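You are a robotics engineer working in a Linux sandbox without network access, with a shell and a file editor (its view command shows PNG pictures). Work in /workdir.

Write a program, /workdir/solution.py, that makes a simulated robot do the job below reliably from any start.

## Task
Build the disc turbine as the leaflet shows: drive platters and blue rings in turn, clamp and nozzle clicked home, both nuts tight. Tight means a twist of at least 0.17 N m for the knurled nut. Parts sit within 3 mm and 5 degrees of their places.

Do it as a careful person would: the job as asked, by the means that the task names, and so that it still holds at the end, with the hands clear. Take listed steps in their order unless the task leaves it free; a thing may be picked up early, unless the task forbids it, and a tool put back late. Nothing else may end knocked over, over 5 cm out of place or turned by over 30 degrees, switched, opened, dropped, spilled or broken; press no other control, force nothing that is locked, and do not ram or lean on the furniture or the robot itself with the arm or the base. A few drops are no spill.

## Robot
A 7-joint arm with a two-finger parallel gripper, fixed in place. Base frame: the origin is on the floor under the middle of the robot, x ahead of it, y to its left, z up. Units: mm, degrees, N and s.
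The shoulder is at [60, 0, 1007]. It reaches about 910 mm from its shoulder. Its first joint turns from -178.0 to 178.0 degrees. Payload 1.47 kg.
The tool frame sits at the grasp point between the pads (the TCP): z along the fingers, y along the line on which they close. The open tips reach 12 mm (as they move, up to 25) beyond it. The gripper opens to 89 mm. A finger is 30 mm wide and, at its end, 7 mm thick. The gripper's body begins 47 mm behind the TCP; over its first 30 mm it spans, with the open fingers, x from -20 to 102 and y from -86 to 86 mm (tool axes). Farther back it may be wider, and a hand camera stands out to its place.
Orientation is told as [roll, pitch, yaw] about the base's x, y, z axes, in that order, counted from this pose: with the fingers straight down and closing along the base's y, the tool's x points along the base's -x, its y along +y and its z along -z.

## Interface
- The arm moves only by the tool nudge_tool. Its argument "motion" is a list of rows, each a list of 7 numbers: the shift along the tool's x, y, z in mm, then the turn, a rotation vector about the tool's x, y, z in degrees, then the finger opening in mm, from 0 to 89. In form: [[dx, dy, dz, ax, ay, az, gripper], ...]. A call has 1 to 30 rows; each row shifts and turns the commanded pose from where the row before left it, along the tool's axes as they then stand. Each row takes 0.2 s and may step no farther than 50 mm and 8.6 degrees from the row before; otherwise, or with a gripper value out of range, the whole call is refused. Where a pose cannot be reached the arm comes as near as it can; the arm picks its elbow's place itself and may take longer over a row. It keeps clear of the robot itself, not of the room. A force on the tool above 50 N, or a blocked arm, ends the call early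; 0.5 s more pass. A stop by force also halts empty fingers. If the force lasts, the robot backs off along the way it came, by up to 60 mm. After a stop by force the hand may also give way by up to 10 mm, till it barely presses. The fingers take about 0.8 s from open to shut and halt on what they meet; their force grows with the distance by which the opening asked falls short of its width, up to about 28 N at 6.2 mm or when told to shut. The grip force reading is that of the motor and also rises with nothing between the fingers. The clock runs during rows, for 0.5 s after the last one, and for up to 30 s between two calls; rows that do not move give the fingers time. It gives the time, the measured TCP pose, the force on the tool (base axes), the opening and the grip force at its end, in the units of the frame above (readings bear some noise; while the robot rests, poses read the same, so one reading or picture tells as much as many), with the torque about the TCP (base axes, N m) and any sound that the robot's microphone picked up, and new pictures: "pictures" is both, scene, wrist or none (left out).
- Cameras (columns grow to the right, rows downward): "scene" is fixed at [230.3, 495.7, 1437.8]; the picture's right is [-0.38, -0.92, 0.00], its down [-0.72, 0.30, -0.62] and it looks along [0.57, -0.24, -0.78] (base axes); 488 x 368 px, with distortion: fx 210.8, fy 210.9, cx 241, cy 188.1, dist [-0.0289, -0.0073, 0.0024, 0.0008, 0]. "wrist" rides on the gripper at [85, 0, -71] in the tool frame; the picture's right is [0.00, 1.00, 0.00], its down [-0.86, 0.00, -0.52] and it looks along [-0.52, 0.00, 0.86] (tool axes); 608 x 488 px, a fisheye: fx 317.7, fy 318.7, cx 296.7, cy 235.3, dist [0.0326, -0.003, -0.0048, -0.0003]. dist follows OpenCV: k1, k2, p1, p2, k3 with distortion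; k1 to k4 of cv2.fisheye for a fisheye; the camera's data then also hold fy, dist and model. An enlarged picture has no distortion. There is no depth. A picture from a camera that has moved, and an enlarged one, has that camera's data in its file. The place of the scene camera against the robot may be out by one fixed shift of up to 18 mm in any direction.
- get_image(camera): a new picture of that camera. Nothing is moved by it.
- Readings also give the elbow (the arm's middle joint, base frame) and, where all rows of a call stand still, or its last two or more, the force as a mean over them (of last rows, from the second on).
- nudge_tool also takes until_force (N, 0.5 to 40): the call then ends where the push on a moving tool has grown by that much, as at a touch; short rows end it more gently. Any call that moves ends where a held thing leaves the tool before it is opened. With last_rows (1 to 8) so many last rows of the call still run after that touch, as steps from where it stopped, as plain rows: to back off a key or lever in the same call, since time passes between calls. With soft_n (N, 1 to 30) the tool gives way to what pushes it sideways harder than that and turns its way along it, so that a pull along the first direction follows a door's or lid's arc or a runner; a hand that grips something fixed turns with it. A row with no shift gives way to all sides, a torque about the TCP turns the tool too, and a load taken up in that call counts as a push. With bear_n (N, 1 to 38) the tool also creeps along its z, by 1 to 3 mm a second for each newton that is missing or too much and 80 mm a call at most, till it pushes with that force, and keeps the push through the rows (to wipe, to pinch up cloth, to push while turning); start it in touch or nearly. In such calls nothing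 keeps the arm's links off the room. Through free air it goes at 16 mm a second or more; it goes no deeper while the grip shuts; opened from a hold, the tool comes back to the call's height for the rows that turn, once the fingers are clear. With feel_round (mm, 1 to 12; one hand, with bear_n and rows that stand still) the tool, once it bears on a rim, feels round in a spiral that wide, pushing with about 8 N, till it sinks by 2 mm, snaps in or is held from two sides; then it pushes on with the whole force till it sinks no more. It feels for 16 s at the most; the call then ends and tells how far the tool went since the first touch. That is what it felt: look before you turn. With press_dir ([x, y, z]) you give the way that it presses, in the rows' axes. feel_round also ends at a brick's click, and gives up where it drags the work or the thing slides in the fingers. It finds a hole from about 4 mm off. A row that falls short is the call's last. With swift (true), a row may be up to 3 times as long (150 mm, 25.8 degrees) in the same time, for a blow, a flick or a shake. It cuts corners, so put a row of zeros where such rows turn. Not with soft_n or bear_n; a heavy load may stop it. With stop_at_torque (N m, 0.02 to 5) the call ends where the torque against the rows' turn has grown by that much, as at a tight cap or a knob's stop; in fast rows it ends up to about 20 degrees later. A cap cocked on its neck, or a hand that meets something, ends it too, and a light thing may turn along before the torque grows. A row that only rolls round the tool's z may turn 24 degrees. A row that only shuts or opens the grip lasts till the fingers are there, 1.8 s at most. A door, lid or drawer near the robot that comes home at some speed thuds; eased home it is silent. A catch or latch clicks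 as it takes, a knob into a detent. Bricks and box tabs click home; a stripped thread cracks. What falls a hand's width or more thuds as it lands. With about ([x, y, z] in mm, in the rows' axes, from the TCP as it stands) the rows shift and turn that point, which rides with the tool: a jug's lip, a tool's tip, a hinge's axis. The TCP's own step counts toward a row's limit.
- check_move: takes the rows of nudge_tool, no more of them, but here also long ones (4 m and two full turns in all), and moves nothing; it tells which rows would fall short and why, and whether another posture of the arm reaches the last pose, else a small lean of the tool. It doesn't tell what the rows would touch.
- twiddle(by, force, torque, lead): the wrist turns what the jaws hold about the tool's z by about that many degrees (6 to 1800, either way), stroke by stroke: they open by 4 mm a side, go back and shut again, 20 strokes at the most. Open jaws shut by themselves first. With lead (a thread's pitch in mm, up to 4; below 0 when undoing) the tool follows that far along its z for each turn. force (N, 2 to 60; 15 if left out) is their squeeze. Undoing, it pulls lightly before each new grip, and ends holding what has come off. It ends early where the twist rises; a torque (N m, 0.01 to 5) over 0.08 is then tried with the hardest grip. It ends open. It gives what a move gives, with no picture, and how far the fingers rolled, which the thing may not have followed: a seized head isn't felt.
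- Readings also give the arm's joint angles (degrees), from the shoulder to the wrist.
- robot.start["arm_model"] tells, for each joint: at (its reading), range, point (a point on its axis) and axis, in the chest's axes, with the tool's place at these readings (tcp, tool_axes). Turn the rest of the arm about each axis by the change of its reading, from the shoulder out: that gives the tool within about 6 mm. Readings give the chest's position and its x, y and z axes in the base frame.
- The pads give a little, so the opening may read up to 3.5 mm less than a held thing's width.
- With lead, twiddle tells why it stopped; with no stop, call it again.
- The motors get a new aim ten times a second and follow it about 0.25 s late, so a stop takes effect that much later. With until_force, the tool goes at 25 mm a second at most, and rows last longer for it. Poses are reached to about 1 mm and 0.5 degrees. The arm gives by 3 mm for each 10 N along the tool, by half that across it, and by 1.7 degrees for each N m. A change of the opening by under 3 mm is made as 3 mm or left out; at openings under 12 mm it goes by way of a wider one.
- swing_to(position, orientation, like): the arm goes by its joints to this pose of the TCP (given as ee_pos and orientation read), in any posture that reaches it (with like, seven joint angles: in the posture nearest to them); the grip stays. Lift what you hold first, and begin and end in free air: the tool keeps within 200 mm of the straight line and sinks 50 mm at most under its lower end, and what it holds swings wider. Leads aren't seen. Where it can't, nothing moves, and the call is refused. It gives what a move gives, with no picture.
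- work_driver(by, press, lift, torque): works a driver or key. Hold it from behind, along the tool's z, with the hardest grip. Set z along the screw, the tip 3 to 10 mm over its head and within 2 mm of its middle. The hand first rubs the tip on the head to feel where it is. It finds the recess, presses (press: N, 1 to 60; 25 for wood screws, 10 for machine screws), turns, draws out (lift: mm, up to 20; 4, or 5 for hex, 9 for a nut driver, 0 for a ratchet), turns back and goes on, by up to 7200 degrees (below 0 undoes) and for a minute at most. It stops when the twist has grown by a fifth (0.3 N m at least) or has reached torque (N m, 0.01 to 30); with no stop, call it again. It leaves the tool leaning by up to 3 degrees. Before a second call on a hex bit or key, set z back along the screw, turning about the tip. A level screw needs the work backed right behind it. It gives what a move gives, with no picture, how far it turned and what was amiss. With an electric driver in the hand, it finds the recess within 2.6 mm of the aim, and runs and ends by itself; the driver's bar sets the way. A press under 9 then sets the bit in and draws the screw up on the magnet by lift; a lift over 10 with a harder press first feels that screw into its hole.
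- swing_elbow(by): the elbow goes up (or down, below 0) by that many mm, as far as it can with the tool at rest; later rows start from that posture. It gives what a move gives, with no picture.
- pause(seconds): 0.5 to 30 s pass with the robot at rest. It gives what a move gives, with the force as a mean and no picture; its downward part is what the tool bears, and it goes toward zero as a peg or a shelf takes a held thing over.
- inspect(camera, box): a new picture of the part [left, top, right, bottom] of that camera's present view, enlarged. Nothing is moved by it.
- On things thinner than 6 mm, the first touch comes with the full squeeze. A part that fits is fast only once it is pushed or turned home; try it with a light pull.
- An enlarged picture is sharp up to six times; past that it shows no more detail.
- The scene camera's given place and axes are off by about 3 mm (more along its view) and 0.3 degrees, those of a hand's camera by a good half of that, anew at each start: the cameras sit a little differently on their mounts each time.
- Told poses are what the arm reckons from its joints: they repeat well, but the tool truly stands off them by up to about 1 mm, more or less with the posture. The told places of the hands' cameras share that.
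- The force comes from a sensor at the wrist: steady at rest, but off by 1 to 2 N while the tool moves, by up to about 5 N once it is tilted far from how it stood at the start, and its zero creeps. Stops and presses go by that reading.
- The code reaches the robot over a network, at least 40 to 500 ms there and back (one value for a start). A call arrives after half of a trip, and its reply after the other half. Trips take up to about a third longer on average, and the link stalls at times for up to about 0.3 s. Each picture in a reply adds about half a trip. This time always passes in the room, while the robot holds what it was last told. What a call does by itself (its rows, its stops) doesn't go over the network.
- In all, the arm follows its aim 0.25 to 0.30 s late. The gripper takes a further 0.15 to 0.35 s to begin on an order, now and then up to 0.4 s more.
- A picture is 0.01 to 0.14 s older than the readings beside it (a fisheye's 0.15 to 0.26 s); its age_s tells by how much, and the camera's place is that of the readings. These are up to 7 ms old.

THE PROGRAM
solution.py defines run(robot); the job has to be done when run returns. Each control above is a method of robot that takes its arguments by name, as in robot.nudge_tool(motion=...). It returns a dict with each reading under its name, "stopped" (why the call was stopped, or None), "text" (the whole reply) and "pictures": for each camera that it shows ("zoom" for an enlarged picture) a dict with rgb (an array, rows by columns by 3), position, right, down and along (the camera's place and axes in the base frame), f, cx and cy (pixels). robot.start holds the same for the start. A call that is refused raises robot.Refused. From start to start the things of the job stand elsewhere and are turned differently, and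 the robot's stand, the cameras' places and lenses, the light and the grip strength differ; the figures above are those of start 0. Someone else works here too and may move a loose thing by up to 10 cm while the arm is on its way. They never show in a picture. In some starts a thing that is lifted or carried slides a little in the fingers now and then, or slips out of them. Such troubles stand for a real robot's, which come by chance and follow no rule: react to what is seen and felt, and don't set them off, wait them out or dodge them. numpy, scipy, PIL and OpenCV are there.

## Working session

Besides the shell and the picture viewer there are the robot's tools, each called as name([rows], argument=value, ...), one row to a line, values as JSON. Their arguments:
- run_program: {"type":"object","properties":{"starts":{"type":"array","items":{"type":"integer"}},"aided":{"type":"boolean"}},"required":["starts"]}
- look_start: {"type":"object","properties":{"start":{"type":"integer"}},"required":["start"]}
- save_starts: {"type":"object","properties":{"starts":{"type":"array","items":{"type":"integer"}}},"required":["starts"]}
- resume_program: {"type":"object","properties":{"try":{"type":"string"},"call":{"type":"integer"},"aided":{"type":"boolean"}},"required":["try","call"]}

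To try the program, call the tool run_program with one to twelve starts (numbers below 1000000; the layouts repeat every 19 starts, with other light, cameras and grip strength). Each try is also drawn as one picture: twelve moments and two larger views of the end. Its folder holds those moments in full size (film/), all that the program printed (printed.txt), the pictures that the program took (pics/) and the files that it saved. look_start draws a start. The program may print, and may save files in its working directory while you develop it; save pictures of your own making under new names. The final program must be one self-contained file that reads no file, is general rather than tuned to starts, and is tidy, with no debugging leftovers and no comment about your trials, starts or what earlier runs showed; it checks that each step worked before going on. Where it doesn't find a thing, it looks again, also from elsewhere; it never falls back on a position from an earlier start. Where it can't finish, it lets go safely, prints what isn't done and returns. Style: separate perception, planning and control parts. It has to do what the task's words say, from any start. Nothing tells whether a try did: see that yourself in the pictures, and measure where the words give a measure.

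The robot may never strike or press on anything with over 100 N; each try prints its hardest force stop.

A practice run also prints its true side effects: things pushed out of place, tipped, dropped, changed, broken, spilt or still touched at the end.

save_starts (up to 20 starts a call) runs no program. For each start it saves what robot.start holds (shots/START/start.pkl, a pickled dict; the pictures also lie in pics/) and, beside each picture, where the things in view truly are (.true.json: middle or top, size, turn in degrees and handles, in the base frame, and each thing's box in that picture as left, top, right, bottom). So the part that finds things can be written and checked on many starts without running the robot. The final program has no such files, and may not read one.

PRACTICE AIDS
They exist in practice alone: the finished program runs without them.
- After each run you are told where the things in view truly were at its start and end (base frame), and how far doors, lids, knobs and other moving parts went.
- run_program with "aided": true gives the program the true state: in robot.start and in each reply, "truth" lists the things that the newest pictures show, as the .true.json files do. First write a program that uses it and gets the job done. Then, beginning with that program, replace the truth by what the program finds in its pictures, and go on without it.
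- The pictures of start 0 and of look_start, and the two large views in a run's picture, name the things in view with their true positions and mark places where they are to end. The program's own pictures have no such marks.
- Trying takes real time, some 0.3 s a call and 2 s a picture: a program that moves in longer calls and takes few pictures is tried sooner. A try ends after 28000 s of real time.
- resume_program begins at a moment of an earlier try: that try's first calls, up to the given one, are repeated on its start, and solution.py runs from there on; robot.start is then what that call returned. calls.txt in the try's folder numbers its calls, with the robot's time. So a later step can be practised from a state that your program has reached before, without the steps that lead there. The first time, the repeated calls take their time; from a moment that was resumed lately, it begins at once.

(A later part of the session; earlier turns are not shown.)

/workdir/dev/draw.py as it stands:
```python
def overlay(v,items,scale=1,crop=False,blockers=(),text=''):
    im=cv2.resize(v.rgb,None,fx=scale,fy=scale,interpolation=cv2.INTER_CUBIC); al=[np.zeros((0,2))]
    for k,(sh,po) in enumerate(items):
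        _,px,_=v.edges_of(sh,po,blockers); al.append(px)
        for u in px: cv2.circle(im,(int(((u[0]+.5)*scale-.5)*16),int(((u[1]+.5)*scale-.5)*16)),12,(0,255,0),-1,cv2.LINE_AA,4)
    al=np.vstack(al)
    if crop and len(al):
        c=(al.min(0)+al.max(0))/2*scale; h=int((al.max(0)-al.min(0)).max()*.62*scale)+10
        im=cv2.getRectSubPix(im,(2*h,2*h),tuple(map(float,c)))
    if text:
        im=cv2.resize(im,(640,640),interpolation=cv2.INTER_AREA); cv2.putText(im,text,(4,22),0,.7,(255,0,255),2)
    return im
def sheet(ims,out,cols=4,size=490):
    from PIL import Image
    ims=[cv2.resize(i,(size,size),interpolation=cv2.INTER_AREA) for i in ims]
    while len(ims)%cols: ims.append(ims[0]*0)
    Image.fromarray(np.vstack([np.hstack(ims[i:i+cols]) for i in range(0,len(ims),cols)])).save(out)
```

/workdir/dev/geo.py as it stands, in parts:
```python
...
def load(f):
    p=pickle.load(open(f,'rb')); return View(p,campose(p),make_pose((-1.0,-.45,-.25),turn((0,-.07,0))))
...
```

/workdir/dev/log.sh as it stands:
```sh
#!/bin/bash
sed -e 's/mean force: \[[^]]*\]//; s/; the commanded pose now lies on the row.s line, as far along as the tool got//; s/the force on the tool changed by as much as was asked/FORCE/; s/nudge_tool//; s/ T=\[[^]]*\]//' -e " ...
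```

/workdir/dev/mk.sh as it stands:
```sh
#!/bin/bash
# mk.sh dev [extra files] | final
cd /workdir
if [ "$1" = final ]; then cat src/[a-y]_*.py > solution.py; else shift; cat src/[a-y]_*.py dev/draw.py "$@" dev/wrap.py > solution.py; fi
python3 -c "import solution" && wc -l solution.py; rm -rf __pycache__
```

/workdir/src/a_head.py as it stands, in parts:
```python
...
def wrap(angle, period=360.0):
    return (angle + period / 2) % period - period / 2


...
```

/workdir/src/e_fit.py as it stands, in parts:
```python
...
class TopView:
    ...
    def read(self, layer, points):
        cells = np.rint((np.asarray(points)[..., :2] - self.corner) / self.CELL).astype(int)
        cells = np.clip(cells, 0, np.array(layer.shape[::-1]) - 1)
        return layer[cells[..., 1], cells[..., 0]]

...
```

```bash
cd /workdir && cat src/h_arm.py src/i_task.py; cat dev/wrap.py
```

```text
# ======================================================================================
# Control
# ======================================================================================

LEVEL = np.array([1.0, 1.0, 0.0])


class Setback(Exception):
    """A step did not go as planned."""


class Arm:
    """Moves the hand and keeps its latest readings."""

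    def __init__(self, robot):
        self.robot, self.reply = robot, robot.start
        self.aim, self.opening, self.sounds = self.pose, WIDEST_OPENING, ""

    @property
    def pose(self):
        axes = Rotation.from_euler("xyz", self.reply["orientation"], degrees=True).as_matrix() @ FINGERS_DOWN
        return make_pose(self.reply["ee_pos"], axes)

    @property
    def width(self):
        return float(np.clip(self.reply["width"], 0, WIDEST_OPENING))

    @property
    def force(self):
        return np.array(self.reply.get("mean force", self.reply["wrist_force"]), float)

    @property
    def twist(self):
        return float(self.reply["ft_torque"][2])

    @property
    def joints(self):
        return self.reply["joint angles"]

    def follow(self, poses, openings=None, **options):
        """Runs through the poses; gives the reason for stopping early, if there was one."""
        openings = openings or [self.opening] * len(poses)
        for first in range(0, len(poses), 30):
            rows = []
            for pose, self.opening in zip(poses[first:first + 30], openings[first:]):
                step = inverse(self.aim) @ pose
                rows.append(np.round([*step[:3, 3], *turn_vector(step[:3, :3]), self.opening], 5).tolist())
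                self.aim = pose
            self.reply = self.robot.nudge_tool(motion=rows, **options)
            self.sounds += f" {self.reply.get('heard', '')}"
            fell_short = next((str(value) for key, value in self.reply.items() if key.startswith("out of reach")), None)
            reason = self.reply["stopped"] or fell_short
            if reason or "bear_n" in options:
                self.aim = self.pose
            if reason:
                return reason
        return None

    def line_to(self, goal, stride, start=None, gentle=True):
        start = self.aim if start is None else start
        shift, rotation = goal[:3, 3] - start[:3, 3], turn_vector(goal[:3, :3] @ start[:3, :3].T)
        count = int(max(np.linalg.norm(shift) / stride, np.linalg.norm(rotation) / 8.0)) + 1
        shares = eased(count + 2) if gentle else np.arange(1, count + 1) / count
        return [make_pose(start[:3, 3] + share * shift, turn(share * rotation) @ start[:3, :3]) for share in shares]

    def legs(self, *legs):
        """Poses along straight legs, each given as its end and its stride."""
        poses = [self.aim]
        for goal, stride in legs:
            poses += self.line_to(goal, stride, poses[-1], gentle=False)
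        return poses[1:]

    def run(self, poses, rest=2):
        """Runs through free air and comes to rest."""
        stopped = self.follow(poses + poses[-1:] * rest)
        if stopped:
            raise Setback(stopped)

    def move_to(self, goal, stride=25.0, rest=2):
        self.run(self.line_to(goal, stride), rest)

    def settle_on(self, goal):
        """Comes down onto a pose exactly; gives the sideways shift of the aim that this takes."""
        shift = np.zeros(3)
        self.move_to(raised(goal, 4), 15, rest=0)
        for attempt in range(4):
            miss = (goal[:3, 3] - self.pose[:3, 3]) * LEVEL
            if attempt and np.linalg.norm(miss) < 0.45:
                break
            shift += 0.7 * miss
            aim = shifted(goal, shift)
            self.run([raised(aim, height) for height in (3, 2, 1, 0)], rest=0)
        return shift

    def ease_off(self):
        """Takes the load off whatever the hand presses on."""
        self.follow(self.line_to(self.pose, 4.0, gentle=False))

    def grip(self, opening):
        self.follow([self.aim], [float(opening)])

    def swing_to(self, goal, joints):
        orientation = Rotation.from_matrix(goal[:3, :3] @ FINGERS_DOWN).as_euler("xyz", degrees=True)
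        self.reply = self.robot.swing_to(position=goal[:3, 3].tolist(), orientation=orientation.tolist(),
                                         like=[float(angle) for angle in joints])
        self.aim = self.pose if self.reply["stopped"] else goal


ATTEMPTS = 6
TIGHT_TWIST = 0.24  # N m


class Builder:
    """Does the steps of the leaflet, and checks each."""

    def __init__(self, robot):
        self.arm = Arm(robot)
        self.eyes = Eyes(robot, self.arm)
        self.space = Workspace(robot.start)
        self.steps = assembly_steps()
        self.bench = BENCH_HEIGHT
        self.planner = self.base = None
        self.loose, self.fitted = [], []  # fitted parts are told in the frame of the turbine's base
        self.held = None                  # told in the tool frame
        self.on_seat = False              # whether the present part is on its pin or in its socket

    def build(self):
        self.survey(np.arange(-60, 101, 20))
        self.calibrate()
        while self.steps:
            self.complete(self.steps[0])
            self.steps.pop(0)

    def complete(self, step):
        print("==", step.name)
        self.on_seat, self.arm.sounds = False, ""
        for attempt in range(ATTEMPTS):
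            try:
                if not self.on_seat:
                    if not self.held:
                        self.take(step)
                    self.insert(step, feel=attempt > 0)
                if not self.held or (step.fastening and tilt_of(self.held.pose) > 2.5):
                    self.regrip(step)
                if step.fastening == "click":
                    self.press_home()
                if step.fastening == "thread":
                    self.screw_down()
                self.release()
                self.check(step)
                return
            except Setback as setback:
                print(f"{step.name}: {setback}")
                self.retreat()
        raise Setback(f"{step.name} could not be fitted")

    # ---- moving about ----

    def over(self, tool):
        """The pose at travel height over a pose of the hand."""
        return make_pose((*tool[:2, 3], self.bench + TRAVEL_HEIGHT + 38), tool[:3, :3])

    def travel(self, goal):
        self.arm.run(self.space.path(self.arm.aim, goal, 30 if self.held else 45))

    def retreat(self):
        """Gets the hand back to travel height after a setback."""
        if self.held and (self.on_seat or abs(self.arm.width - self.held.kind.width) > 4):
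            self.release()
        self.arm.move_to(self.over(self.arm.aim), 12)

    # ---- what stands where ----

    def things(self):
        return [self.base, *self.loose, *(Thing(thing.kind, self.base.pose @ thing.pose) for thing in self.fitted)]

    def seat_of(self, step):
        frame = next((thing.pose for thing in self.fitted if thing.kind is step.onto), np.eye(4))
        return self.base.pose @ upright(*frame[:3, 3], yaw_of(frame)) @ make_pose(step.seat)

    def survey(self, azimuths):
        azimuths = sorted(azimuths, reverse=bool(self.space.polar(self.arm.pose)[0] > np.mean(azimuths)))
        lookouts = [self.space.pose_at(azimuth, 490, self.bench + 210, 90, 10) for azimuth in azimuths]
        self.arm.opening, views = WIDEST_OPENING, []
        if not self.base:
            self.arm.swing_to(raised(lookouts[0], 30), [azimuths[0], 0, 0, 110, 0, 70, -90])
        for lookout in lookouts:
            self.travel(lookout)
            views.append(self.eyes.whole())
        top = TopView(views, white_of(views))
        self.base, self.loose = self.base or find_things(top, BASE, self.bench)[0], []
        for kind in KINDS:
            wanted = sum(step.kind is kind for step in self.steps)
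            if wanted:
                self.loose += [thing for thing in find_things(top, kind, self.bench, self.things())[:wanted] if thing.score > 0.18]
        self.planner = Planner(self.space, BenchMap(top, self.bench, self.things(), self.space.shoulder))
        azimuth = self.space.polar(self.base.pose)[0]
        home = self.space.pose_at(azimuth, 490, self.bench + 240, 90)
        self.travel(home)
        self.arm.swing_to(home, [azimuth, 0, 0, 110, 0, 70, -90])

    def calibrate(self):
        views, sightings = [], []
        for side in (45, 115, 245, 315):
            azimuth, radius = self.space.polar(self.base.pose)
            self.travel(self.over(self.space.pose_at(azimuth, radius - 20, 0, side)))
            views.append(self.eyes.enlarged(BASE.shape, self.base.pose))
            sightings.append(self.eyes.measure(self.base, [], views[-1], 9.0, (5, 5, 5, 0.02, 0.02, 10)).pose)
        told = [view.camera for view in views]
        _, self.base.pose = calibrate_camera(views, sightings, self.bench)
        spot = min((self.base.pose @ upright(0, y, 0) for y in (-37, 37)), key=lambda pose: self.space.polar(pose)[1])
        touch = self.space.pose_at(*self.space.polar(spot), self.bench + PLATE_TOP + tip_reach(14), 300)
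        self.arm.opening = 14.0
        self.travel(self.over(touch))
        self.arm.move_to(raised(touch, 8))
        if not self.arm.follow(self.arm.legs((raised(touch, -8), 1.0)), until_force=3.0):
            raise Setback("the base was not felt")
        self.bench = self.arm.pose[2, 3] - tip_reach(14) - PLATE_TOP
        self.arm.move_to(self.over(touch), rest=0)
        for view, camera in zip(views, told):
            view.camera = camera
        self.eyes.mount_error, self.base.pose = calibrate_camera(views, sightings, self.bench)

    # ---- taking a part ----

    def choose(self, kind):
        if not any(thing.kind is kind for thing in self.loose):
            azimuth = self.space.polar(self.base.pose)[0]
            self.survey(azimuth + around(45, 15))
        found = [thing for thing in self.loose if thing.kind is kind]
        if not found:
            raise LookupError(f"no {kind.name} was found")
        return min(found, key=lambda thing: self.space.polar(thing.pose)[1])

    def take(self, step):
        kind = step.kind
        thing = self.choose(kind)
        self.loose.remove(thing)
        others = self.things()
        grasp = self.planner.best_grasp(thing, self.seat_of(step), others, self.space.side_of(self.arm.aim))
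        hold = inverse(grasp.tool) @ thing.pose
        self.arm.opening = grasp.opening
        self.travel(self.over(grasp.tool))
        thing = self.sight(thing, others, 9.0)
        self.arm.move_to(raised(thing.pose @ inverse(hold), kind.shape.height - kind.tips + 10))
        thing = self.sight(thing, others, 3.0)
        self.close_on(thing, thing.pose @ inverse(hold))
        lifted = raised(self.arm.aim, 9)
        self.arm.run(self.arm.legs((lifted, 3.1)) + self.arm.line_to(self.over(lifted), 20, lifted), rest=0)

    def sight(self, thing, others, span):
        seen = self.eyes.measure(thing, others, span=span)
        if seen.score < 0.25:
            self.loose = [other for other in self.loose if other.kind is not thing.kind]
            raise Setback("it is no longer where it was seen")
        turned = wrap(yaw_of(seen.pose) - yaw_of(thing.pose), thing.kind.period) if thing.kind.period else 0
        return Thing(thing.kind, upright(*seen.pose[:3, 3], yaw_of(thing.pose) + turned), seen.score)

    def close_on(self, thing, tool):
        above = raised(tool, self.arm.aim[2, 3] - tool[2, 3] - 4)
        if self.arm.follow([above, *self.arm.line_to(tool, 5.0, above)], until_force=6.0):
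            raise Setback("the fingers met something")
        self.arm.grip(0)
        hold = inverse(self.arm.pose) @ thing.pose
        hold[1, 3] = 0
        self.held = Thing(thing.kind, hold)
        if abs(self.arm.width - thing.kind.width) > 4:
            raise Setback("the fingers did not close on it")

    def release(self):
        if self.held:
            self.arm.grip(self.planner.opening_for(self.held.kind))
        self.held = None
        self.arm.move_to(self.over(self.arm.aim), 25)

    # ---- fitting it ----

    def insert(self, step, feel):
        kind = step.kind
        yaw, _ = self.planner.fitting(kind, self.held.pose, self.seat_of(step), self.planner.rating(self.things()),
                                      self.space.side_of(self.arm.aim))
        spin = upright(0, 0, 0, yaw)
        self.travel(self.over(self.seat_of(step) @ spin @ inverse(self.held.pose)))
        held = self.eyes.measure_held(kind, self.held.pose)
        self.held.pose = inverse(self.arm.pose) @ held.pose
        self.base = self.eyes.measure(self.base, [*self.things(), held], span=3.0)
        if held.score < 0.25 or self.base.score < 0.3:
            raise LookupError("bad fit")
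        tool = self.seat_of(step) @ spin @ inverse(self.held.pose)
        tool = shifted(tool, self.arm.settle_on(raised(tool, step.depth + 1.5)))
        legs = [(raised(tool, step.depth - 4), 1.0), (raised(tool, 4), 3.0)] if step.depth > 13 else []
        if not self.arm.follow(self.arm.legs(*legs, (raised(tool, -8), 1.0)), until_force=7.0):
            self.arm.ease_off()
        if feel and self.arm.pose[2, 3] - tool[2, 3] > step.depth - 2.5:
            self.arm.follow([self.arm.aim] * 3, bear_n=8.0, feel_round=2.5)
            self.arm.ease_off()
        print("   short by", np.round(self.arm.pose[:3, 3] - tool[:3, 3], 2))
        if self.arm.pose[2, 3] - tool[2, 3] > step.depth - (1.0 if kind is CLAMP else 2.5):
            raise Setback("it did not go in")
        self.on_seat = True

    def sight_on_seat(self, step):
        """The part of this step as it sits on its pin or in its socket."""
        seat, kind = self.seat_of(step), step.kind
        view = self.eyes.enlarged(kind.shape, seat, 8 + step.depth / 4).reduced(seat[:3, 3], 6.0)
        yaws = {0: [0], 60: around(30, 10), 180: [0], 360: [0, 180]}[kind.period]
        matcher = Matcher([view], kind.shape, blockers_near(Thing(kind, seat), self.things()))
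        guesses = [seat @ upright(0, 0, height, yaw) for yaw in yaws for height in np.arange(0, step.depth + 4, 7)]
        pose, score = matcher.best_fit(guesses, grid_of(around(1, 1), around(1, 1), around(3, 1)), (1, 1, 3, 2, 2, 3))
        if score < 0.3:
            self.on_seat = False
            raise Setback("it is not on its seat")
        return Thing(kind, pose, score)

    def regrip(self, step):
        """Takes a part that is on its seat with upright fingers, and bears on it."""
        self.release()
        thing = self.sight_on_seat(step)
        middle = carry(thing.pose, (0, 0, step.kind.tips + 4))
        thing.pose = upright(*middle[:2], thing.pose[2, 3], yaw_of(thing.pose))
        grasp = self.planner.grasps(thing, self.things())[0]
        self.arm.opening = grasp.opening
        self.travel(self.over(grasp.tool))
        shift = self.arm.settle_on(raised(grasp.tool, step.kind.shape.height - step.kind.tips + 5))
        self.close_on(thing, shifted(grasp.tool, shift))
        to_go = thing.pose[2, 3] - self.seat_of(step)[2, 3] + 8
        if not self.arm.follow(self.arm.legs((raised(self.arm.aim, -to_go), 1.0)), until_force=5.0):
            self.arm.ease_off()

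    def press_home(self):
        """Pushes in stages, steering against the arm's sideways give so that the push stays straight."""
        start = self.arm.pose
        inwards = -heading(self.space.polar(start)[0])
        for _ in range(12):
            if "snap" in self.arm.sounds or self.arm.force[2] > 33 or start[2, 3] - self.arm.pose[2, 3] > 8:
                break
            steer = (0.7 * (start[:3, 3] - self.arm.pose[:3, 3]) + 0.3 * self.arm.force) * LEVEL
            aim = shifted(self.arm.aim, steer + 1.0 * inwards - 2.5 * UP)
            self.arm.run(self.arm.legs((aim, 2.0)), rest=0)
        self.arm.ease_off()
        if "snap" not in self.arm.sounds:
            raise Setback("no click was heard")

    def screw_down(self):
        """Runs the nut down with a light grip, stroke by stroke, and tightens it with a firm one."""
        start, axis = self.arm.aim, make_pose(carry(self.held.pose, (0, 0, 15)))
        back, forth = self.planner.sweep(start, self.things(), -140 - self.arm.joints[6], 140 - self.arm.joints[6])
        light, wide, sunk, angle = self.arm.width - 1.6, NUT.width + 7, 0.0, 0.0

        def rolled(first, last, stride, lead=0.0):
            angles = np.linspace(first, last, int(abs(last - first) / stride) + 2)[1:]
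            return [start @ axis @ upright(0, 0, sunk + lead * (a - first) / 360, a) @ inverse(axis) for a in angles]

        def take_again(opening):
            poses = rolled(angle, back, 23.5)
            self.arm.follow([self.arm.aim, *poses, poses[-1], poses[-1]], [wide] * (len(poses) + 2) + [opening])

        idle = self.arm.twist
        while sunk < 9:
            take_again(light)
            stopped = self.arm.follow(rolled(back, forth, 23.5), stop_at_torque=0.07)
            angle = (back + forth) / 2 + wrap(yaw_of(inverse(start) @ self.arm.pose) - (back + forth) / 2)
            if stopped:
                break
            sunk += (forth - back) / 360
        for _ in range(3):
            take_again(0.0)
            self.arm.follow(rolled(back, min(back + 58, forth), 2.0), stop_at_torque=TIGHT_TWIST)
            angle = (back + forth) / 2 + wrap(yaw_of(inverse(start) @ self.arm.pose) - (back + forth) / 2)
            if self.arm.reply["stopped"]:
                return
        raise Setback("it did not come tight")

    def check(self, step):
        thing = self.sight_on_seat(step)
        error = thing.pose[:3, 3] - self.seat_of(step)[:3, 3]
        print("   error", error, round(tilt_of(thing.pose), 1))
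        if np.linalg.norm(error) > 2.0 or tilt_of(thing.pose) > 4.5:
            raise Setback("it does not sit right")
        self.fitted.append(Thing(step.kind, inverse(self.base.pose) @ thing.pose))


def run(robot):
    Builder(robot).build()


# ---------------- development wrapper ----------------
import pickle as _pk, time as _tm, re as _re, traceback as _tb
np.set_printoptions(precision=2, suppress=True, linewidth=200)
_LOG, _IMS = [], []
_STD = ('time_s','ee_pos','orientation','wrist_force','ft_torque','width','grip_force','joint angles','elbow','chest','joints allow')
class _Proxy:
    def __init__(s, r): s._r = r; s.start = r.start; s.Refused = r.Refused; _LOG.append(('start', {}, s._slim(r.start)))
    def _slim(s, r):
        r = dict(r); r['pictures'] = {k: {**p, 'rgb': cv2.imencode('.png', p['rgb'])[1]} for k, p in (r.get('pictures') or {}).items()}
        return r
    def __getattr__(s, name):
        f = getattr(s._r, name)
        def call(**kw):
            r = f(**kw); _LOG.append((name, kw, s._slim(r)))
            a = {k: (len(v) if k == 'motion' else np.round(v, 2).tolist() if not isinstance(v, str) else v) for k, v in kw.items()}
            extra = ' | '.join(l for l in r['text'].splitlines() if l.strip() and not l.startswith(_STD))
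            if name in ('inspect', 'get_image'): print(f'#{len(_LOG)-1} {name}')
            elif 'ee_pos' not in r: print(f'#{len(_LOG)-1} {name} {a} {extra}')
            else: print(f"#{len(_LOG)-1} {name} {a} t={r.get('time_s')} p={r['ee_pos']} o={r['orientation']} F={r['wrist_force']} T={r['ft_torque']} w={r['width']} g={r['grip_force']} J={np.rint(r['joint angles']).astype(int).tolist()} {extra}")
            return r
        return call
def _spy(name):
    f = getattr(Matcher, name)
    def g(self, guesses, *a, **k):
        pose, score = f(self, guesses, *a, **k)
        if len(self.views) == 1 and self.views[0].fisheye is None:
            nm = next((q.name for q in KINDS if q.shape is self.shape), '?')
            d = self.change_between(guesses[len(guesses)//2], pose)
            print(f'     fit {nm} score {score:.2f} at {pose[:3,3]} yaw {yaw_of(pose):.1f} tilt {tilt_of(pose):.1f} change {d}')
            _IMS.append(cv2.resize(overlay(self.views[0], [(self.shape, pose)], 2, False, self.blockers, f'#{len(_LOG)-1} {nm} {score:.2f}'), (400, 400), interpolation=cv2.INTER_AREA))
        return pose, score
    setattr(Matcher, name, g)
_spy('best_fit')
_cal = calibrate_camera
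def calibrate_camera(*a):
    e, b = _cal(*a); print('     mount', e[:3,3], turn_vector(e[:3,:3]), 'base', b[:3,3], round(yaw_of(b), 2)); return e, b
_run = run
def run(robot):
    t0 = _tm.time()
    try: _run(_Proxy(robot))
    except Exception: print(_tb.format_exc())
    finally:
        _pk.dump(_LOG, open('log.pkl', 'wb'))
        for i in range(0, len(_IMS), 20): sheet(_IMS[i:i+20], f'fits{i//20}.jpg', 5, 400)
        print('real', round(_tm.time()-t0), 'calls', len(_LOG))
```

```bash
cd /workdir && python3 - <<'E'
s=open('dev/wrap.py').read()
s=s.replace("r = f(**kw); _LOG","_t = _tm.time(); r = f(**kw); _t = _tm.time() - _t; _LOG")
s=s.replace("print(f'#{len(_LOG)-1} {name}')","print(f'#{len(_LOG)-1} r{_t:.0f} {name}'); _truth(r)")
s=s.replace('''print(f"#{len(_LOG)-1} {name} {a} t=''','''print(f"#{len(_LOG)-1} r{_t:.0f} {name} {a} t=''')
s=s.replace("class _Proxy:",'''_TR = {}
def _truth(r):
    for t in r.get('truth') or []:
        try:
            p = np.array(t.get('middle', t.get('top')), float); n = t['name']
            if n in _TR and np.linalg.norm(_TR[n] - p) > 1.5: print(f'       truth {n} {_TR[n]} -> {p}')
            _TR[n] = p
        except Exception as e: pass
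class _Proxy:''')
open('dev/wrap.py','w').write(s)
E
python3 - <<'E'
import pickle
L=pickle.load(open('/workdir/runs/008_start0/log.pkl','rb'))
for n,k,r in L[:40]:
    if r.get('truth'):
        print(n, type(r['truth'])); print(str(r['truth'])[:1500]); break
E
dev/mk.sh dev
```

```text
start <class 'list'>
[{'name': 'turbine base', 'centre': [422.0, 277.0, 779.0], 'size': [160.0, 110.0, 79.0], 'yaw': 137.0, 'tilt': 0, 'foot_top_z': [740.0, 819.0]}, {'name': 'rotor hub', 'centre': [302.0, 236.0, 759.0], 'size': [34.0, 34.0, 38.0], 'yaw': 17.0, 'tilt': 0, 'foot_top_z': [740.0, 778.0]}, {'name': 'drive platter', 'centre': [211.0, 396.0, 762.0], 'size': [65.0, 65.0, 2.0], 'yaw': -42.0, 'tilt': 0, 'foot_top_z': [761.0, 763.0]}, {'name': 'spacer ring', 'centre': [472.0, 88.0, 760.0], 'size': [34.0, 34.0, 4.0], 'yaw': -43.0, 'tilt': 0, 'foot_top_z': [758.0, 762.0]}, {'name': 'drive platter', 'centre': [308.0, 366.0, 762.0], 'size': [65.0, 65.0, 2.0], 'yaw': -42.0, 'tilt': 0, 'foot_top_z': [761.0, 763.0]}, {'name': 'spacer ring', 'centre': [511.0, 131.0, 760.0], 'size': [34.0, 34.0, 4.0], 'yaw': -43.0, 'tilt': 0, 'foot_top_z': [758.0, 762.0]}, {'name': 'drive platter', 'centre': [269.0, 459.0, 762.0], 'size': [65.0, 65.0, 2.0], 'yaw': -42.0, 'tilt': 0, 'foot_top_z': [761.0, 763.0]}, {'name': 'spacer ring', 'centre': [550.0, 173.0, 760.0], 'size': [34.0, 34.0, 4.0], 'yaw': -43.0, 'tilt': 0, 'foot_top_z': [758.0, 762.0]}, {'name': 'drive platter', 'centre': [366.0, 429.0, 762.0], 'size': [65.0, 65.0, 2.0], 'yaw': -42.0, 'tilt': 0, 'foot_top_z': [761.0, 763.0]}, {'name': 'spacer ring', 'centre': [590.0, 216.0, 760.0], 'size': [34.0, 34.0, 4.0], 'yaw': -43.0, 'tilt': 0, 'foot_top_z': [758.0, 762.0]}, {'name': 'drive platter', 'centre': [327.0, 523.0, 762.0], 'size': [65.0, 65.0,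 2.0], 'yaw
1457 solution.py
```

```bash
cd /workdir && python3 - <<'E'
s=open('dev/wrap.py').read()
a=s.index("_TR = {}"); b=s.index("class _Proxy:")
s=s[:a]+'''_TR = {}
def _truth(r):
    out = []
    for t in r.get('truth') or []:
        if 'centre' not in t: continue
        p = np.array([*t['centre'], t.get('tilt', 0)], float); old = _TR.setdefault(t['name'], [])
        if not any(np.linalg.norm(q - p) < 1.5 for q in old):
            old.append(p)
            if len(_LOG) > 24: out.append(f"{t['name']} {p.astype(int).tolist()} y{t.get('yaw')}")
    if out: print('       truth', '; '.join(out))
'''+s[b:]
open('dev/wrap.py','w').write(s)
s=open('dev/log.sh').read()
open('dev/log.sh','w').write(s)
E
dev/mk.sh dev
```

```text
1459 solution.py
```

run_program(starts=[20,25,27,32], aided=true)

```text
start 20: the program ran to its end; ended at 401 s after 219 calls; force stops 0; side effects: none; picture: runs/009_start20/film.png
truly, at the start (base frame, mm): turbine base middle [586.0, 367.0, 779.0], turned 49.0 degrees; rotor hub middle [234.0, 397.0, 759.0], turned -80.0 degrees; drive platter middle [291.0, 490.0, 762.0], turned -45.0 degrees; spacer ring middle [518.0, 137.0, 760.0], turned -43.0 degrees; drive platter middle [386.0, 455.0, 762.0], turned -45.0 degrees; spacer ring middle [558.0, 180.0, 760.0], turned -43.0 degrees; drive platter middle [351.0, 551.0, 762.0], turned -45.0 degrees; spacer ring middle [598.0, 222.0, 760.0], turned -43.0 degrees; drive platter middle [447.0, 516.0, 762.0], turned -45.0 degrees; spacer ring middle [638.0, 264.0, 760.0], turned -43.0 degrees; drive platter middle [412.0, 612.0, 762.0], turned -45.0 degrees; turbine casing middle [635.0, 63.0, 762.0], turned -149.0 degrees; turbine cover middle [794.0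, 195.0, 751.0], turned 38.0 degrees; platter clamp middle [412.0, 244.0, 745.0], turned 79.0 degrees; air nozzle middle [459.0, 292.0, 756.0], turned -71.0 degrees; knurled nut middle [508.0, 235.0, 750.0], turned 133.0 degrees
truly, at the end (base frame, mm): turbine base middle [586.0, 367.0, 779.0], turned 49.0 degrees; rotor hub middle [586.0, 367.0, 778.0], turned -126.0 degrees; drive platter middle [586.0, 367.0, 764.0], turned -50.0 degrees; drive platter middle [586.0, 368.0, 769.0], turned -50.0 degrees; drive platter middle [586.0, 367.0, 775.0], turned -77.0 degrees; spacer ring middle [585.0, 367.0, 778.0], turned -32.0 degrees; drive platter middle [447.0, 516.0, 762.0], turned -45.0 degrees; spacer ring middle [586.0, 367.0, 782.0], turned -37.0 degrees; drive platter middle [412.0, 612.0, 762.0], turned -45.0 degrees; turbine casing middle [635.0, 63.0, 762.0], turned -149.0 degrees; turbine cover middle [794.0, 195.0, 751.0], turned 38.0 degrees; platter clamp middle [412.0, 244.0, 745.0], turned 79.0 degrees; air nozzle middle [459.0, 292.0, 756.0], turned -71.0 degrees; knurled nut middle [508.0, 235.0, 750.0], turned 133.0 degrees; knurled nut middle [718.0, 362.0, 750.0], turned 123.0 degrees; ring holder middle [594.0, 217.0, 751.0], turned -43.0 degrees
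0.1, 95.0] F=[-0.1, -0.1, 0.0] T=[0.04, -0.01, -0.01] w=46.0 g=0.0 J=[54, 42, -28, 76, 20, 67, 109] mean force: [0.17, -0.1, 0.12]
#211 r2 nudge_tool {'motion': 7} t=388.0 p=[585.5, 367.1, 816.2] o=[0.0, 0.1, 95.0] F=[0.2, 0.0, 0.3] T=[0.01, 0.05, 0.0] w=46.0 g=0.1 J=[54, 46, -26, 80, 22, 59, 108] 
#212 r2 nudge_tool {'motion': 4} t=389.5 p=[585.7, 367.3, 811.8] o=[0.0, 0.1, 95.0] F=[0.1, -0.1, 0.2] T=[0.04, 0.03, 0.0] w=46.0 g=0.1 J=[54, 46, -26, 80, 22, 59, 108] 
#213 r2 nudge_tool {'motion': 5, 'until_force': 6.0} t=391.2 p=[585.3, 367.6, 802.3] o=[0.0, 0.1, 95.0] F=[0.1, -0.2, 0.1] T=[0.04, 0.03, 0.0] w=46.0 g=0.0 J=[53, 47, -26, 81, 22, 58, 108] 
#214 r8 nudge_tool {'motion': 1} t=393.4 p=[585.6, 367.4, 803.8] o=[0.0, 0.1, 95.0] F=[0.2, -0.2, 2.7] T=[0.02, 0.07, 0.01] w=33.2 g=27.5 J=[53, 47, -26, 80, 22, 58, 108] mean force: [0.16, -0.14, 1.43]
#215 r12 nudge_tool {'motion': 13, 'until_force': 5.0} t=395.0 p=[586.0, 367.5, 804.0] o=[0.0, 0.1, 95.0] F=[0.1, -0.1, 0.9] T=[0.03, 0.02, 0.01] w=33.2 g=27.8 J=[53, 47, -26, 80, 22, 58, 108] stopped in row 5: the force on the tool changed by as much as was asked; the commanded pose now lies on the row's line, as far along as the tool got
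#216 r7 nudge_tool {'motion': 1} t=396.3 p=[585.7, 367.2, 803.3] o=[0.0, 0.1, 95.0] F=[0.0, -0.1, 0.2] T=[0.03, 0.01, 0.0] w=46.0 g=0.1 J=[53, 47, -26, 80, 22, 58, 108] mean force: [0.07, -0.11, 0.59]
#217 r3 nudge_tool {'motion': 8} t=398.6 p=[585.5, 367.0, 879.6] o=[0.0, 0.1, 95.0] F=[0.1, -0.1, 0.0] T=[0.01, 0.01, 0.0] w=46.0 g=0.0 J=[54, 41, -27, 77, 19, 66, 110] mean force: [0.08, -0.07, 0.04]
#218 r2 inspect
     fit ring score 0.82 at [585.95 367.47 779.54] yaw 48.5 tilt 0.1 change [ 0.54  0.39 -2.34  0.06  0.06 -0.  ]
   error [0.54 0.4  4.66] 0.1
ring 3: it does not sit right
#219 r2 nudge_tool {'motion': 5} t=400.6 p=[585.4, 367.1, 879.5] o=[0.0, 0.1, 95.0] F=[0.1, 0.0, -0.1] T=[0.01, 0.02, 0.0] w=46.0 g=0.2 J=[54, 41, -27, 77, 19, 66, 110] mean force: [0.17, -0.02, -0.05]
Traceback (most recent call last):
  File "solution.py", line 1454, in run
    try: _run(_Proxy(robot))
         ~~~~^^^^^^^^^^^^^^^
  File "solution.py", line 1385, in run
    Builder(robot).build()
    ~~~~~~~~~~~~~~~~~~~~^^
  File "solution.py", line 1132, in build
    self.complete(self.steps[0])
    ~~~~~~~~~~~~~^^^^^^^^^^^^^^^
  File "solution.py", line 1156, in complete
    raise Setback(f"{step.name} could not be fitted")
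<run_path>.Setback: ring 3 could not be fitted

real 751 calls 220

start 25: the program ran to its end; ended at 774 s after 387 calls; force stops 0; side effects: none; picture: runs/009_start25/film.png
truly, at the start (base frame, mm): turbine base middle [408.0, 395.0, 779.0], turned -50.0 degrees; rotor hub middle [358.0, 297.0, 759.0], turned 142.0 degrees; drive platter middle [132.0, 477.0, 762.0], turned -45.0 degrees; spacer ring middle [361.0, 121.0, 760.0], turned -47.0 degrees; drive platter middle [227.0, 442.0, 762.0], turned -45.0 degrees; spacer ring middle [403.0, 161.0, 760.0], turned -47.0 degrees; drive platter middle [193.0, 537.0, 762.0], turned -45.0 degrees; spacer ring middle [445.0, 201.0, 760.0], turned -47.0 degrees; drive platter middle [288.0, 502.0, 762.0], turned -45.0 degrees; spacer ring middle [487.0, 241.0, 760.0], turned -47.0 degrees; drive platter middle [254.0, 598.0, 762.0], turned -45.0 degrees; turbine casing middle [500.0, 109.0, 762.0], turned -138.0 degrees; turbine cover middle [659.0, 244.0, 751.0], turned -19.0 degrees; platter clamp middle [484.0, 460.0, 745.0], turned 19.0 degrees; air nozzle middle [431.0, 544.0, 756.0], turned 8.0 degrees; knurled nut middle [419.0, 692.0, 750.0], turned -76.0 degrees
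truly, at the end (base frame, mm): turbine base middle [408.0, 395.0, 779.0], turned -50.0 degrees; drive platter middle [407.0, 395.0, 769.0], turned -107.0 degrees; drive platter middle [408.0, 394.0, 764.0], turned -67.0 degrees; drive platter middle [408.0, 395.0, 780.0], turned -86.0 degrees; drive platter middle [408.0, 395.0, 775.0], turned -45.0 degrees; drive platter middle [407.0, 394.0, 786.0], turned -63.0 degrees; turbine casing middle [401.0, 389.0, 777.0], turned -50.0 degrees; turbine cover middle [409.0, 394.0, 811.0], turned -50.0 degrees; air nozzle middle [369.0, 362.0, 808.0], turned -50.0 degrees; knurled nut middle [375.0, 434.0, 816.0], turned -135.0 degrees; knurled nut middle [441.0, 355.0, 816.0], turned 136.0 degrees; platter holder middle [225.0, 505.0, 753.0], turned -45.0 degrees; leaflet middle [631.0, 547.0, 873.0], turned -44.0 degrees; ring holder middle [441.0, 197.0, 751.0], turned -47.0 degrees; red rag middle [10.0, 661.0, 761.0], its own corners [[-78.0, 685.0, 744.0], [-37.0, 610.0, 741.0], [92.0, 671.0, 741.0], [-61.0, 696.0, 741.0]], 23% lying open
1, 10, 49, 127] 
#377 r23 nudge_tool {'motion': 15} t=739.5 p=[373.7, 434.8, 843.1] o=[-0.6, 0.1, 20.2] F=[0.9, -2.3, 0.1] T=[-0.03, -0.06, 0.0] w=23.0 g=4.3 J=[32, 23, 24, 110, -13, 50, -137] mean force: [0.11, -1.08, 0.3]
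#378 r43 nudge_tool {'motion': 12, 'stop_at_torque': 0.07} t=744.2 p=[374.3, 435.9, 842.8] o=[-0.2, -0.1, 99.7] F=[3.0, 1.0, -0.3] T=[0.1, -0.05, 0.02] w=22.7 g=3.7 J=[73, 22, -20, 111, 10, 48, 128] 
#379 r17 nudge_tool {'motion': 15} t=749.0 p=[373.8, 434.8, 842.0] o=[-0.3, 0.0, 19.9] F=[0.4, -2.0, 0.6] T=[0.06, 0.02, -0.01] w=23.0 g=5.6 J=[34, 23, 23, 111, -12, 49, -138] mean force: [-0.02, -1.04, 0.38]
#380 r31 nudge_tool {'motion': 12, 'stop_at_torque': 0.07} t=752.6 p=[374.2, 436.2, 843.0] o=[-0.1, 0.2, 99.6] F=[2.1, 0.1, 0.6] T=[0.08, -0.04, -0.02] w=23.0 g=6.2 J=[74, 23, -21, 110, 10, 49, 128] 
#381 r16 nudge_tool {'motion': 15} t=757.4 p=[373.9, 434.8, 841.4] o=[-0.4, -0.2, 20.1] F=[1.2, -2.2, 0.4] T=[-0.03, 0.02, 0.0] w=23.0 g=6.1 J=[34, 23, 22, 111, -12, 49, -138] mean force: [0.23, -1.08, 0.29]
#382 r26 nudge_tool {'motion': 12, 'stop_at_torque': 0.07} t=760.6 p=[374.6, 434.8, 841.8] o=[0.3, -0.2, -100.7] F=[0.4, -1.0, 0.2] T=[0.02, -0.01, -0.01] w=22.7 g=4.9 J=[49, 21, 6, 111, -3, 48, -23] stopped in row 6: the torque grew by the amount asked; the commanded pose is now the measured one
#383 r15 nudge_tool {'motion': 9} t=764.4 p=[373.5, 434.5, 841.5] o=[-0.1, 0.1, 19.8] F=[0.1, -2.3, 0.0] T=[0.01, -0.01, 0.02] w=22.7 g=27.6 J=[32, 23, 25, 111, -13, 49, -137] mean force: [-0.02, -0.82, 0.08]
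#384 r53 nudge_tool {'motion': 30, 'stop_at_torque': 0.24} t=770.7 p=[373.4, 435.0, 841.4] o=[-0.2, 0.0, -3.6] F=[-0.1, -0.5, 0.1] T=[0.07, -0.04, -0.01] w=22.7 g=28.2 J=[35, 23, 21, 111, -11, 49, -115] stopped in row 13: the torque grew by the amount asked; the commanded pose is now the measured one
#385 r7 nudge_tool {'motion': 1} t=771.9 p=[373.4, 435.0, 841.5] o=[-0.2, 0.0, -3.6] F=[-0.3, -0.3, 0.2] T=[0.04, -0.04, 0.01] w=34.9 g=0.0 J=[35, 23, 21, 111, -11, 49, -115] mean force: [-0.01, -0.3, 0.08]
#386 r3 nudge_tool {'motion': 6} t=773.8 p=[373.8, 435.0, 879.7] o=[-0.2, -0.1, -3.5] F=[-0.1, -0.2, 0.1] T=[0.04, -0.02, 0.01] w=34.9 g=0.1 J=[34, 19, 22, 109, -9, 54, -116] mean force: [-0.17, -0.23, 0.13]
#387 r2 inspect
       truth knurled nut [375, 434, 816, 0] y-135.0
     fit nut score 0.73 at [374.16 434.74 806.09] yaw 129.5 tilt 0.4 change [-1.14 -0.31 -6.43 -0.12  0.43 -0.  ]
   error [-1.22 -0.33  0.57] 0.4
real 2266 calls 388

start 27: the program ran to its end; ended at 828 s after 408 calls; force stops 0; side effects: none; picture: runs/009_start27/film.png
truly, at the start (base frame, mm): turbine base middle [531.0, -139.0, 779.0], turned -83.0 degrees; rotor hub middle [276.0, -117.0, 759.0], turned -56.0 degrees; drive platter middle [366.0, 110.0, 762.0], turned -85.0 degrees; spacer ring middle [360.0, -272.0, 760.0], turned -90.0 degrees; drive platter middle [417.0, 22.0, 762.0], turned -85.0 degrees; spacer ring middle [418.0, -273.0, 760.0], turned -90.0 degrees; drive platter middle [451.0, 118.0, 762.0], turned -85.0 degrees; spacer ring middle [476.0, -273.0, 760.0], turned -90.0 degrees; drive platter middle [502.0, 30.0, 762.0], turned -85.0 degrees; spacer ring middle [534.0, -274.0, 760.0], turned -90.0 degrees; drive platter middle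 [537.0, 126.0, 762.0], turned -85.0 degrees; turbine casing middle [424.0, -379.0, 762.0], turned 172.0 degrees; turbine cover middle [589.0, -405.0, 751.0], turned -31.0 degrees; platter clamp middle [323.0, -209.0, 745.0], turned 71.0 degrees; air nozzle middle [385.0, -76.0, 756.0], turned 38.0 degrees; knurled nut middle [341.0, -111.0, 750.0], turned -133.0 degrees
truly, at the end (base frame, mm): turbine base middle [530.0, -139.0, 779.0], turned -83.0 degrees; drive platter middle [530.0, -139.0, 764.0], turned -180.0 degrees; drive platter middle [531.0, -139.0, 769.0], turned -70.0 degrees; drive platter middle [530.0, -139.0, 775.0], turned -70.0 degrees; drive platter middle [530.0, -139.0, 780.0], turned -61.0 degrees; drive platter middle [530.0, -139.0, 786.0], turned -109.0 degrees; turbine casing middle [539.0, -138.0, 777.0], turned 97.0 degrees; turbine cover middle [529.0, -139.0, 811.0], turned -83.0 degrees; air nozzle middle [580.0, -133.0, 807.0], turned 37.0 degrees; knurled nut middle [536.0, -191.0, 816.0], turned -147.0 degrees; knurled nut middle [524.0, -87.0, 816.0], turned 14.0 degrees; platter holder middle [455.0, 72.0, 753.0], turned -85.0 degrees; ring holder middle [470.0, -273.0, 751.0], turned -90.0 degrees; leaflet middle [786.0, -200.0, 873.0], turned -89.0 degrees; pack cover middle [467.0, -510.0, 744.0], turned 0.0 degrees
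0, 33.4] F=[0.8, 2.2, 0.0] T=[0.01, 0.08, 0.03] w=22.8 g=6.8 J=[7, 10, -17, 127, 2, 43, 135] 
#398 r19 nudge_tool {'motion': 15} t=788.8 p=[523.1, -85.4, 842.9] o=[-1.2, -1.8, -46.1] F=[0.4, 0.2, 0.0] T=[-0.01, 0.03, 0.0] w=23.2 g=7.7 J=[-18, 10, 9, 127, -5, 42, -140] mean force: [0.46, 0.48, 0.12]
#399 r42 nudge_tool {'motion': 12, 'stop_at_torque': 0.07} t=793.5 p=[523.2, -87.1, 843.2] o=[-1.9, 0.8, 33.5] F=[2.8, 2.4, 0.1] T=[0.02, 0.07, 0.02] w=22.8 g=6.5 J=[7, 10, -18, 127, 2, 42, 135] 
#400 r13 nudge_tool {'motion': 15} t=798.0 p=[523.7, -85.8, 842.7] o=[-1.1, -1.7, -46.3] F=[0.2, 0.3, 0.1] T=[-0.07, 0.07, 0.01] w=23.2 g=7.8 J=[-18, 10, 8, 127, -5, 42, -140] mean force: [0.23, 0.28, 0.09]
#401 r30 nudge_tool {'motion': 12, 'stop_at_torque': 0.07} t=801.9 p=[523.2, -87.3, 841.9] o=[-1.9, 1.0, 33.8] F=[1.0, 1.3, 0.1] T=[0.03, 0.11, 0.02] w=22.8 g=6.7 J=[8, 11, -18, 127, 2, 42, 135] 
#402 r14 nudge_tool {'motion': 15} t=806.8 p=[523.0, -85.2, 841.3] o=[-1.4, -1.8, -45.9] F=[0.8, 0.5, 0.1] T=[-0.02, 0.06, -0.01] w=23.2 g=7.8 J=[-18, 10, 9, 127, -6, 42, -140] mean force: [0.67, 0.42, 0.17]
#403 r25 nudge_tool {'motion': 12, 'stop_at_torque': 0.07} t=810.0 p=[522.7, -88.1, 841.1] o=[-1.7, 1.4, 51.8] F=[0.8, -0.2, -0.1] T=[-0.02, 0.08, 0.05] w=23.2 g=7.6 J=[2, 10, -12, 127, 0, 42, 118] stopped in row 12: the torque grew by the amount asked; the commanded pose is now the measured one
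#404 r13 nudge_tool {'motion': 15} t=814.8 p=[523.1, -85.4, 842.0] o=[-1.2, -1.7, -46.3] F=[0.4, 0.2, -0.1] T=[-0.11, 0.11, -0.02] w=23.2 g=27.8 J=[-21, 10, 12, 127, -6, 42, -139] mean force: [0.17, 0.2, -0.01]
#405 r69 nudge_tool {'motion': 30, 'stop_at_torque': 0.24} t=824.1 p=[524.3, -85.1, 841.8] o=[0.6, -1.9, -93.6] F=[1.9, 1.0, 0.0] T=[-0.04, 0.09, -0.03] w=22.8 g=27.7 J=[-17, 10, 7, 127, -5, 42, -93] stopped in row 25: the torque grew by the amount asked; the commanded pose is now the measured one
#406 r6 nudge_tool {'motion': 1} t=825.4 p=[524.2, -85.1, 841.8] o=[0.6, -1.9, -93.5] F=[0.5, 0.3, 0.1] T=[-0.04, 0.07, 0.0] w=34.8 g=0.0 J=[-17, 10, 7, 127, -5, 42, -93] mean force: [0.66, 0.55, 0.04]
#407 r2 nudge_tool {'motion': 6} t=827.2 p=[524.1, -85.2, 879.0] o=[0.6, -1.9, -93.5] F=[0.5, 0.2, -0.1] T=[-0.02, 0.07, 0.0] w=34.8 g=0.0 J=[-17, 6, 8, 125, -4, 48, -94] mean force: [0.51, 0.32, -0.1]
#408 r2 inspect
     fit nut score 0.78 at [524.19 -86.82 806.01] yaw 96.8 tilt 0.5 change [-0.09  1.02 -6.34  0.49 -0.37  0.  ]
   error [-0.02  1.12  0.66] 0.5
real 2471 calls 409

start 32: the program ran to its end; ended at 97 s after 49 calls; force stops 0; side effects: none; picture: runs/009_start32/film.png
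truly, at the start (base frame, mm): turbine base middle [529.0, 261.0, 779.0], turned 145.0 degrees; rotor hub middle [264.0, 235.0, 759.0], turned -85.0 degrees; drive platter middle [296.0, 379.0, 762.0], turned -41.0 degrees; spacer ring middle [524.0, 70.0, 760.0], turned -47.0 degrees; drive platter middle [394.0, 351.0, 762.0], turned -41.0 degrees; spacer ring middle [566.0, 109.0, 760.0], turned -47.0 degrees; drive platter middle [353.0, 444.0, 762.0], turned -41.0 degrees; spacer ring middle [609.0, 149.0, 760.0], turned -47.0 degrees; drive platter middle [451.0, 416.0, 762.0], turned -41.0 degrees; spacer ring middle [651.0, 188.0, 760.0], turned -47.0 degrees; drive platter middle [410.0, 509.0, 762.0], turned -41.0 degrees; turbine casing middle [624.0, -19.0, 762.0], turned -132.0 degrees; turbine cover middle [797.0, 145.0, 751.0], turned -49.0 degrees; platter clamp middle [387.0, 200.0, 745.0], turned -162.0 degrees; air nozzle middle [747.0, 291.0, 756.0], turned -159.0 degrees; knurled nut middle [684.0, 365.0, 750.0], turned 92.0 degrees
truly, at the end (base frame, mm): turbine base middle [529.0, 261.0, 779.0], turned 145.0 degrees; rotor hub middle [264.0, 235.0, 759.0], turned -85.0 degrees; drive platter middle [296.0, 379.0, 762.0], turned -41.0 degrees; spacer ring middle [524.0, 70.0, 760.0], turned -47.0 degrees; drive platter middle [394.0, 351.0, 762.0], turned -41.0 degrees; spacer ring middle [566.0, 109.0, 760.0], turned -47.0 degrees; drive platter middle [353.0, 444.0, 762.0], turned -41.0 degrees; spacer ring middle [609.0, 149.0, 760.0], turned -47.0 degrees; drive platter middle [451.0, 416.0, 762.0], turned -41.0 degrees; spacer ring middle [651.0, 188.0, 760.0], turned -47.0 degrees; drive platter middle [410.0, 509.0, 762.0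], turned -41.0 degrees; turbine casing middle [624.0, -19.0, 762.0], turned -132.0 degrees; turbine cover middle [797.0, 145.0, 751.0], turned -49.0 degrees; platter clamp middle [387.0, 200.0, 745.0], turned -162.0 degrees; air nozzle middle [747.0, 291.0, 756.0], turned -159.0 degrees; knurled nut middle [684.0, 365.0, 750.0], turned 92.0 degrees
 63, -102] mean force: [0.16, -0.19, -0.34]
#35 r3 get_image
#36 r2 nudge_tool {'motion': 7} t=74.0 p=[550.4, -7.1, 950.0] o=[0.0, 9.8, -90.9] F=[0.1, 0.0, -0.4] T=[0.02, -0.01, 0.01] w=88.8 g=0.0 J=[18, 6, -24, 114, 14, 62, -101] mean force: [0.1, 0.04, -0.42]
#37 r2 get_image
#38 r1 nudge_tool {'motion': 7} t=76.1 p=[536.1, 120.4, 949.9] o=[0.0, 9.7, -75.8] F=[0.0, -0.2, -0.4] T=[0.04, 0.0, 0.01] w=88.8 g=0.1 J=[25, 6, -15, 114, 13, 62, -100] mean force: [-0.02, -0.08, -0.4]
#39 r2 get_image
#40 r2 nudge_tool {'motion': 7} t=78.2 p=[488.3, 238.8, 949.7] o=[-0.1, 9.7, -60.9] F=[0.1, -0.2, -0.5] T=[0.05, 0.02, 0.01] w=88.8 g=0.1 J=[32, 5, -7, 114, 12, 62, -100] mean force: [-0.12, -0.15, -0.41]
#41 r2 get_image
#42 r2 nudge_tool {'motion': 7} t=80.4 p=[412.0, 341.7, 949.5] o=[-0.4, 10.0, -45.8] F=[-0.1, -0.2, -0.2] T=[0.03, -0.01, 0.0] w=88.8 g=0.1 J=[39, 6, 1, 113, 11, 63, -99] mean force: [-0.3, -0.14, -0.39]
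#43 r2 get_image
#44 r1 nudge_tool {'motion': 7} t=82.5 p=[311.6, 421.0, 949.4] o=[-0.5, 10.0, -31.1] F=[-0.1, -0.1, -0.7] T=[0.04, 0.01, 0.0] w=88.8 g=0.1 J=[46, 6, 9, 113, 10, 62, -99] mean force: [-0.2, -0.12, -0.56]
#45 r2 get_image
#46 r2 nudge_tool {'motion': 7} t=84.7 p=[193.8, 471.8, 949.5] o=[-0.3, 10.1, -15.8] F=[-0.3, 0.1, -0.4] T=[0.0, -0.04, 0.0] w=88.8 g=0.2 J=[53, 6, 18, 114, 9, 62, -98] mean force: [-0.56, 0.13, -0.59]
#47 r3 get_image
#48 r7 nudge_tool {'motion': 13} t=96.5 p=[488.1, 238.6, 979.8] o=[-0.1, 0.0, -61.0] F=[-0.2, 0.0, -0.5] T=[0.0, -0.02, 0.01] w=88.8 g=0.1 J=[31, 4, -2, 111, 0, 66, -90] mean force: [-0.15, -0.27, -0.45]
#49 r1 swing_to {'position': [488.25, 238.33, 979.34], 'orientation': [0.0, 0.0, -60.92], 'like': [29.08, 0.0, 0.0, 110.0, 0.0, 70.0, -90.0]} t=97.4 p=[488.0, 238.8, 979.7] o=[-0.1, 0.0, -61.0] F=[-0.2, -0.1, -0.3] T=[0.02, -0.01, 0.0] w=88.8 g=0.1 J=[31, 4, -2, 111, 0, 66, -90] 
Traceback (most recent call last):
  File "solution.py", line 1454, in run
    try: _run(_Proxy(robot))
         ~~~~^^^^^^^^^^^^^^^
  File "solution.py", line 1385, in run
    Builder(robot).build()
    ~~~~~~~~~~~~~~~~~~~~^^
  File "solution.py", line 1132, in build
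    self.complete(self.steps[0])
    ~~~~~~~~~~~~~^^^^^^^^^^^^^^^
  File "solution.py", line 1142, in complete
    self.take(step)
    ~~~~~~~~~^^^^^^
  File "solution.py", line 1238, in take
    thing = self.choose(kind)
  File "solution.py", line 1233, in choose
    raise LookupError(f"no {kind.name} was found")
LookupError: no hub was found

real 147 calls 50
```

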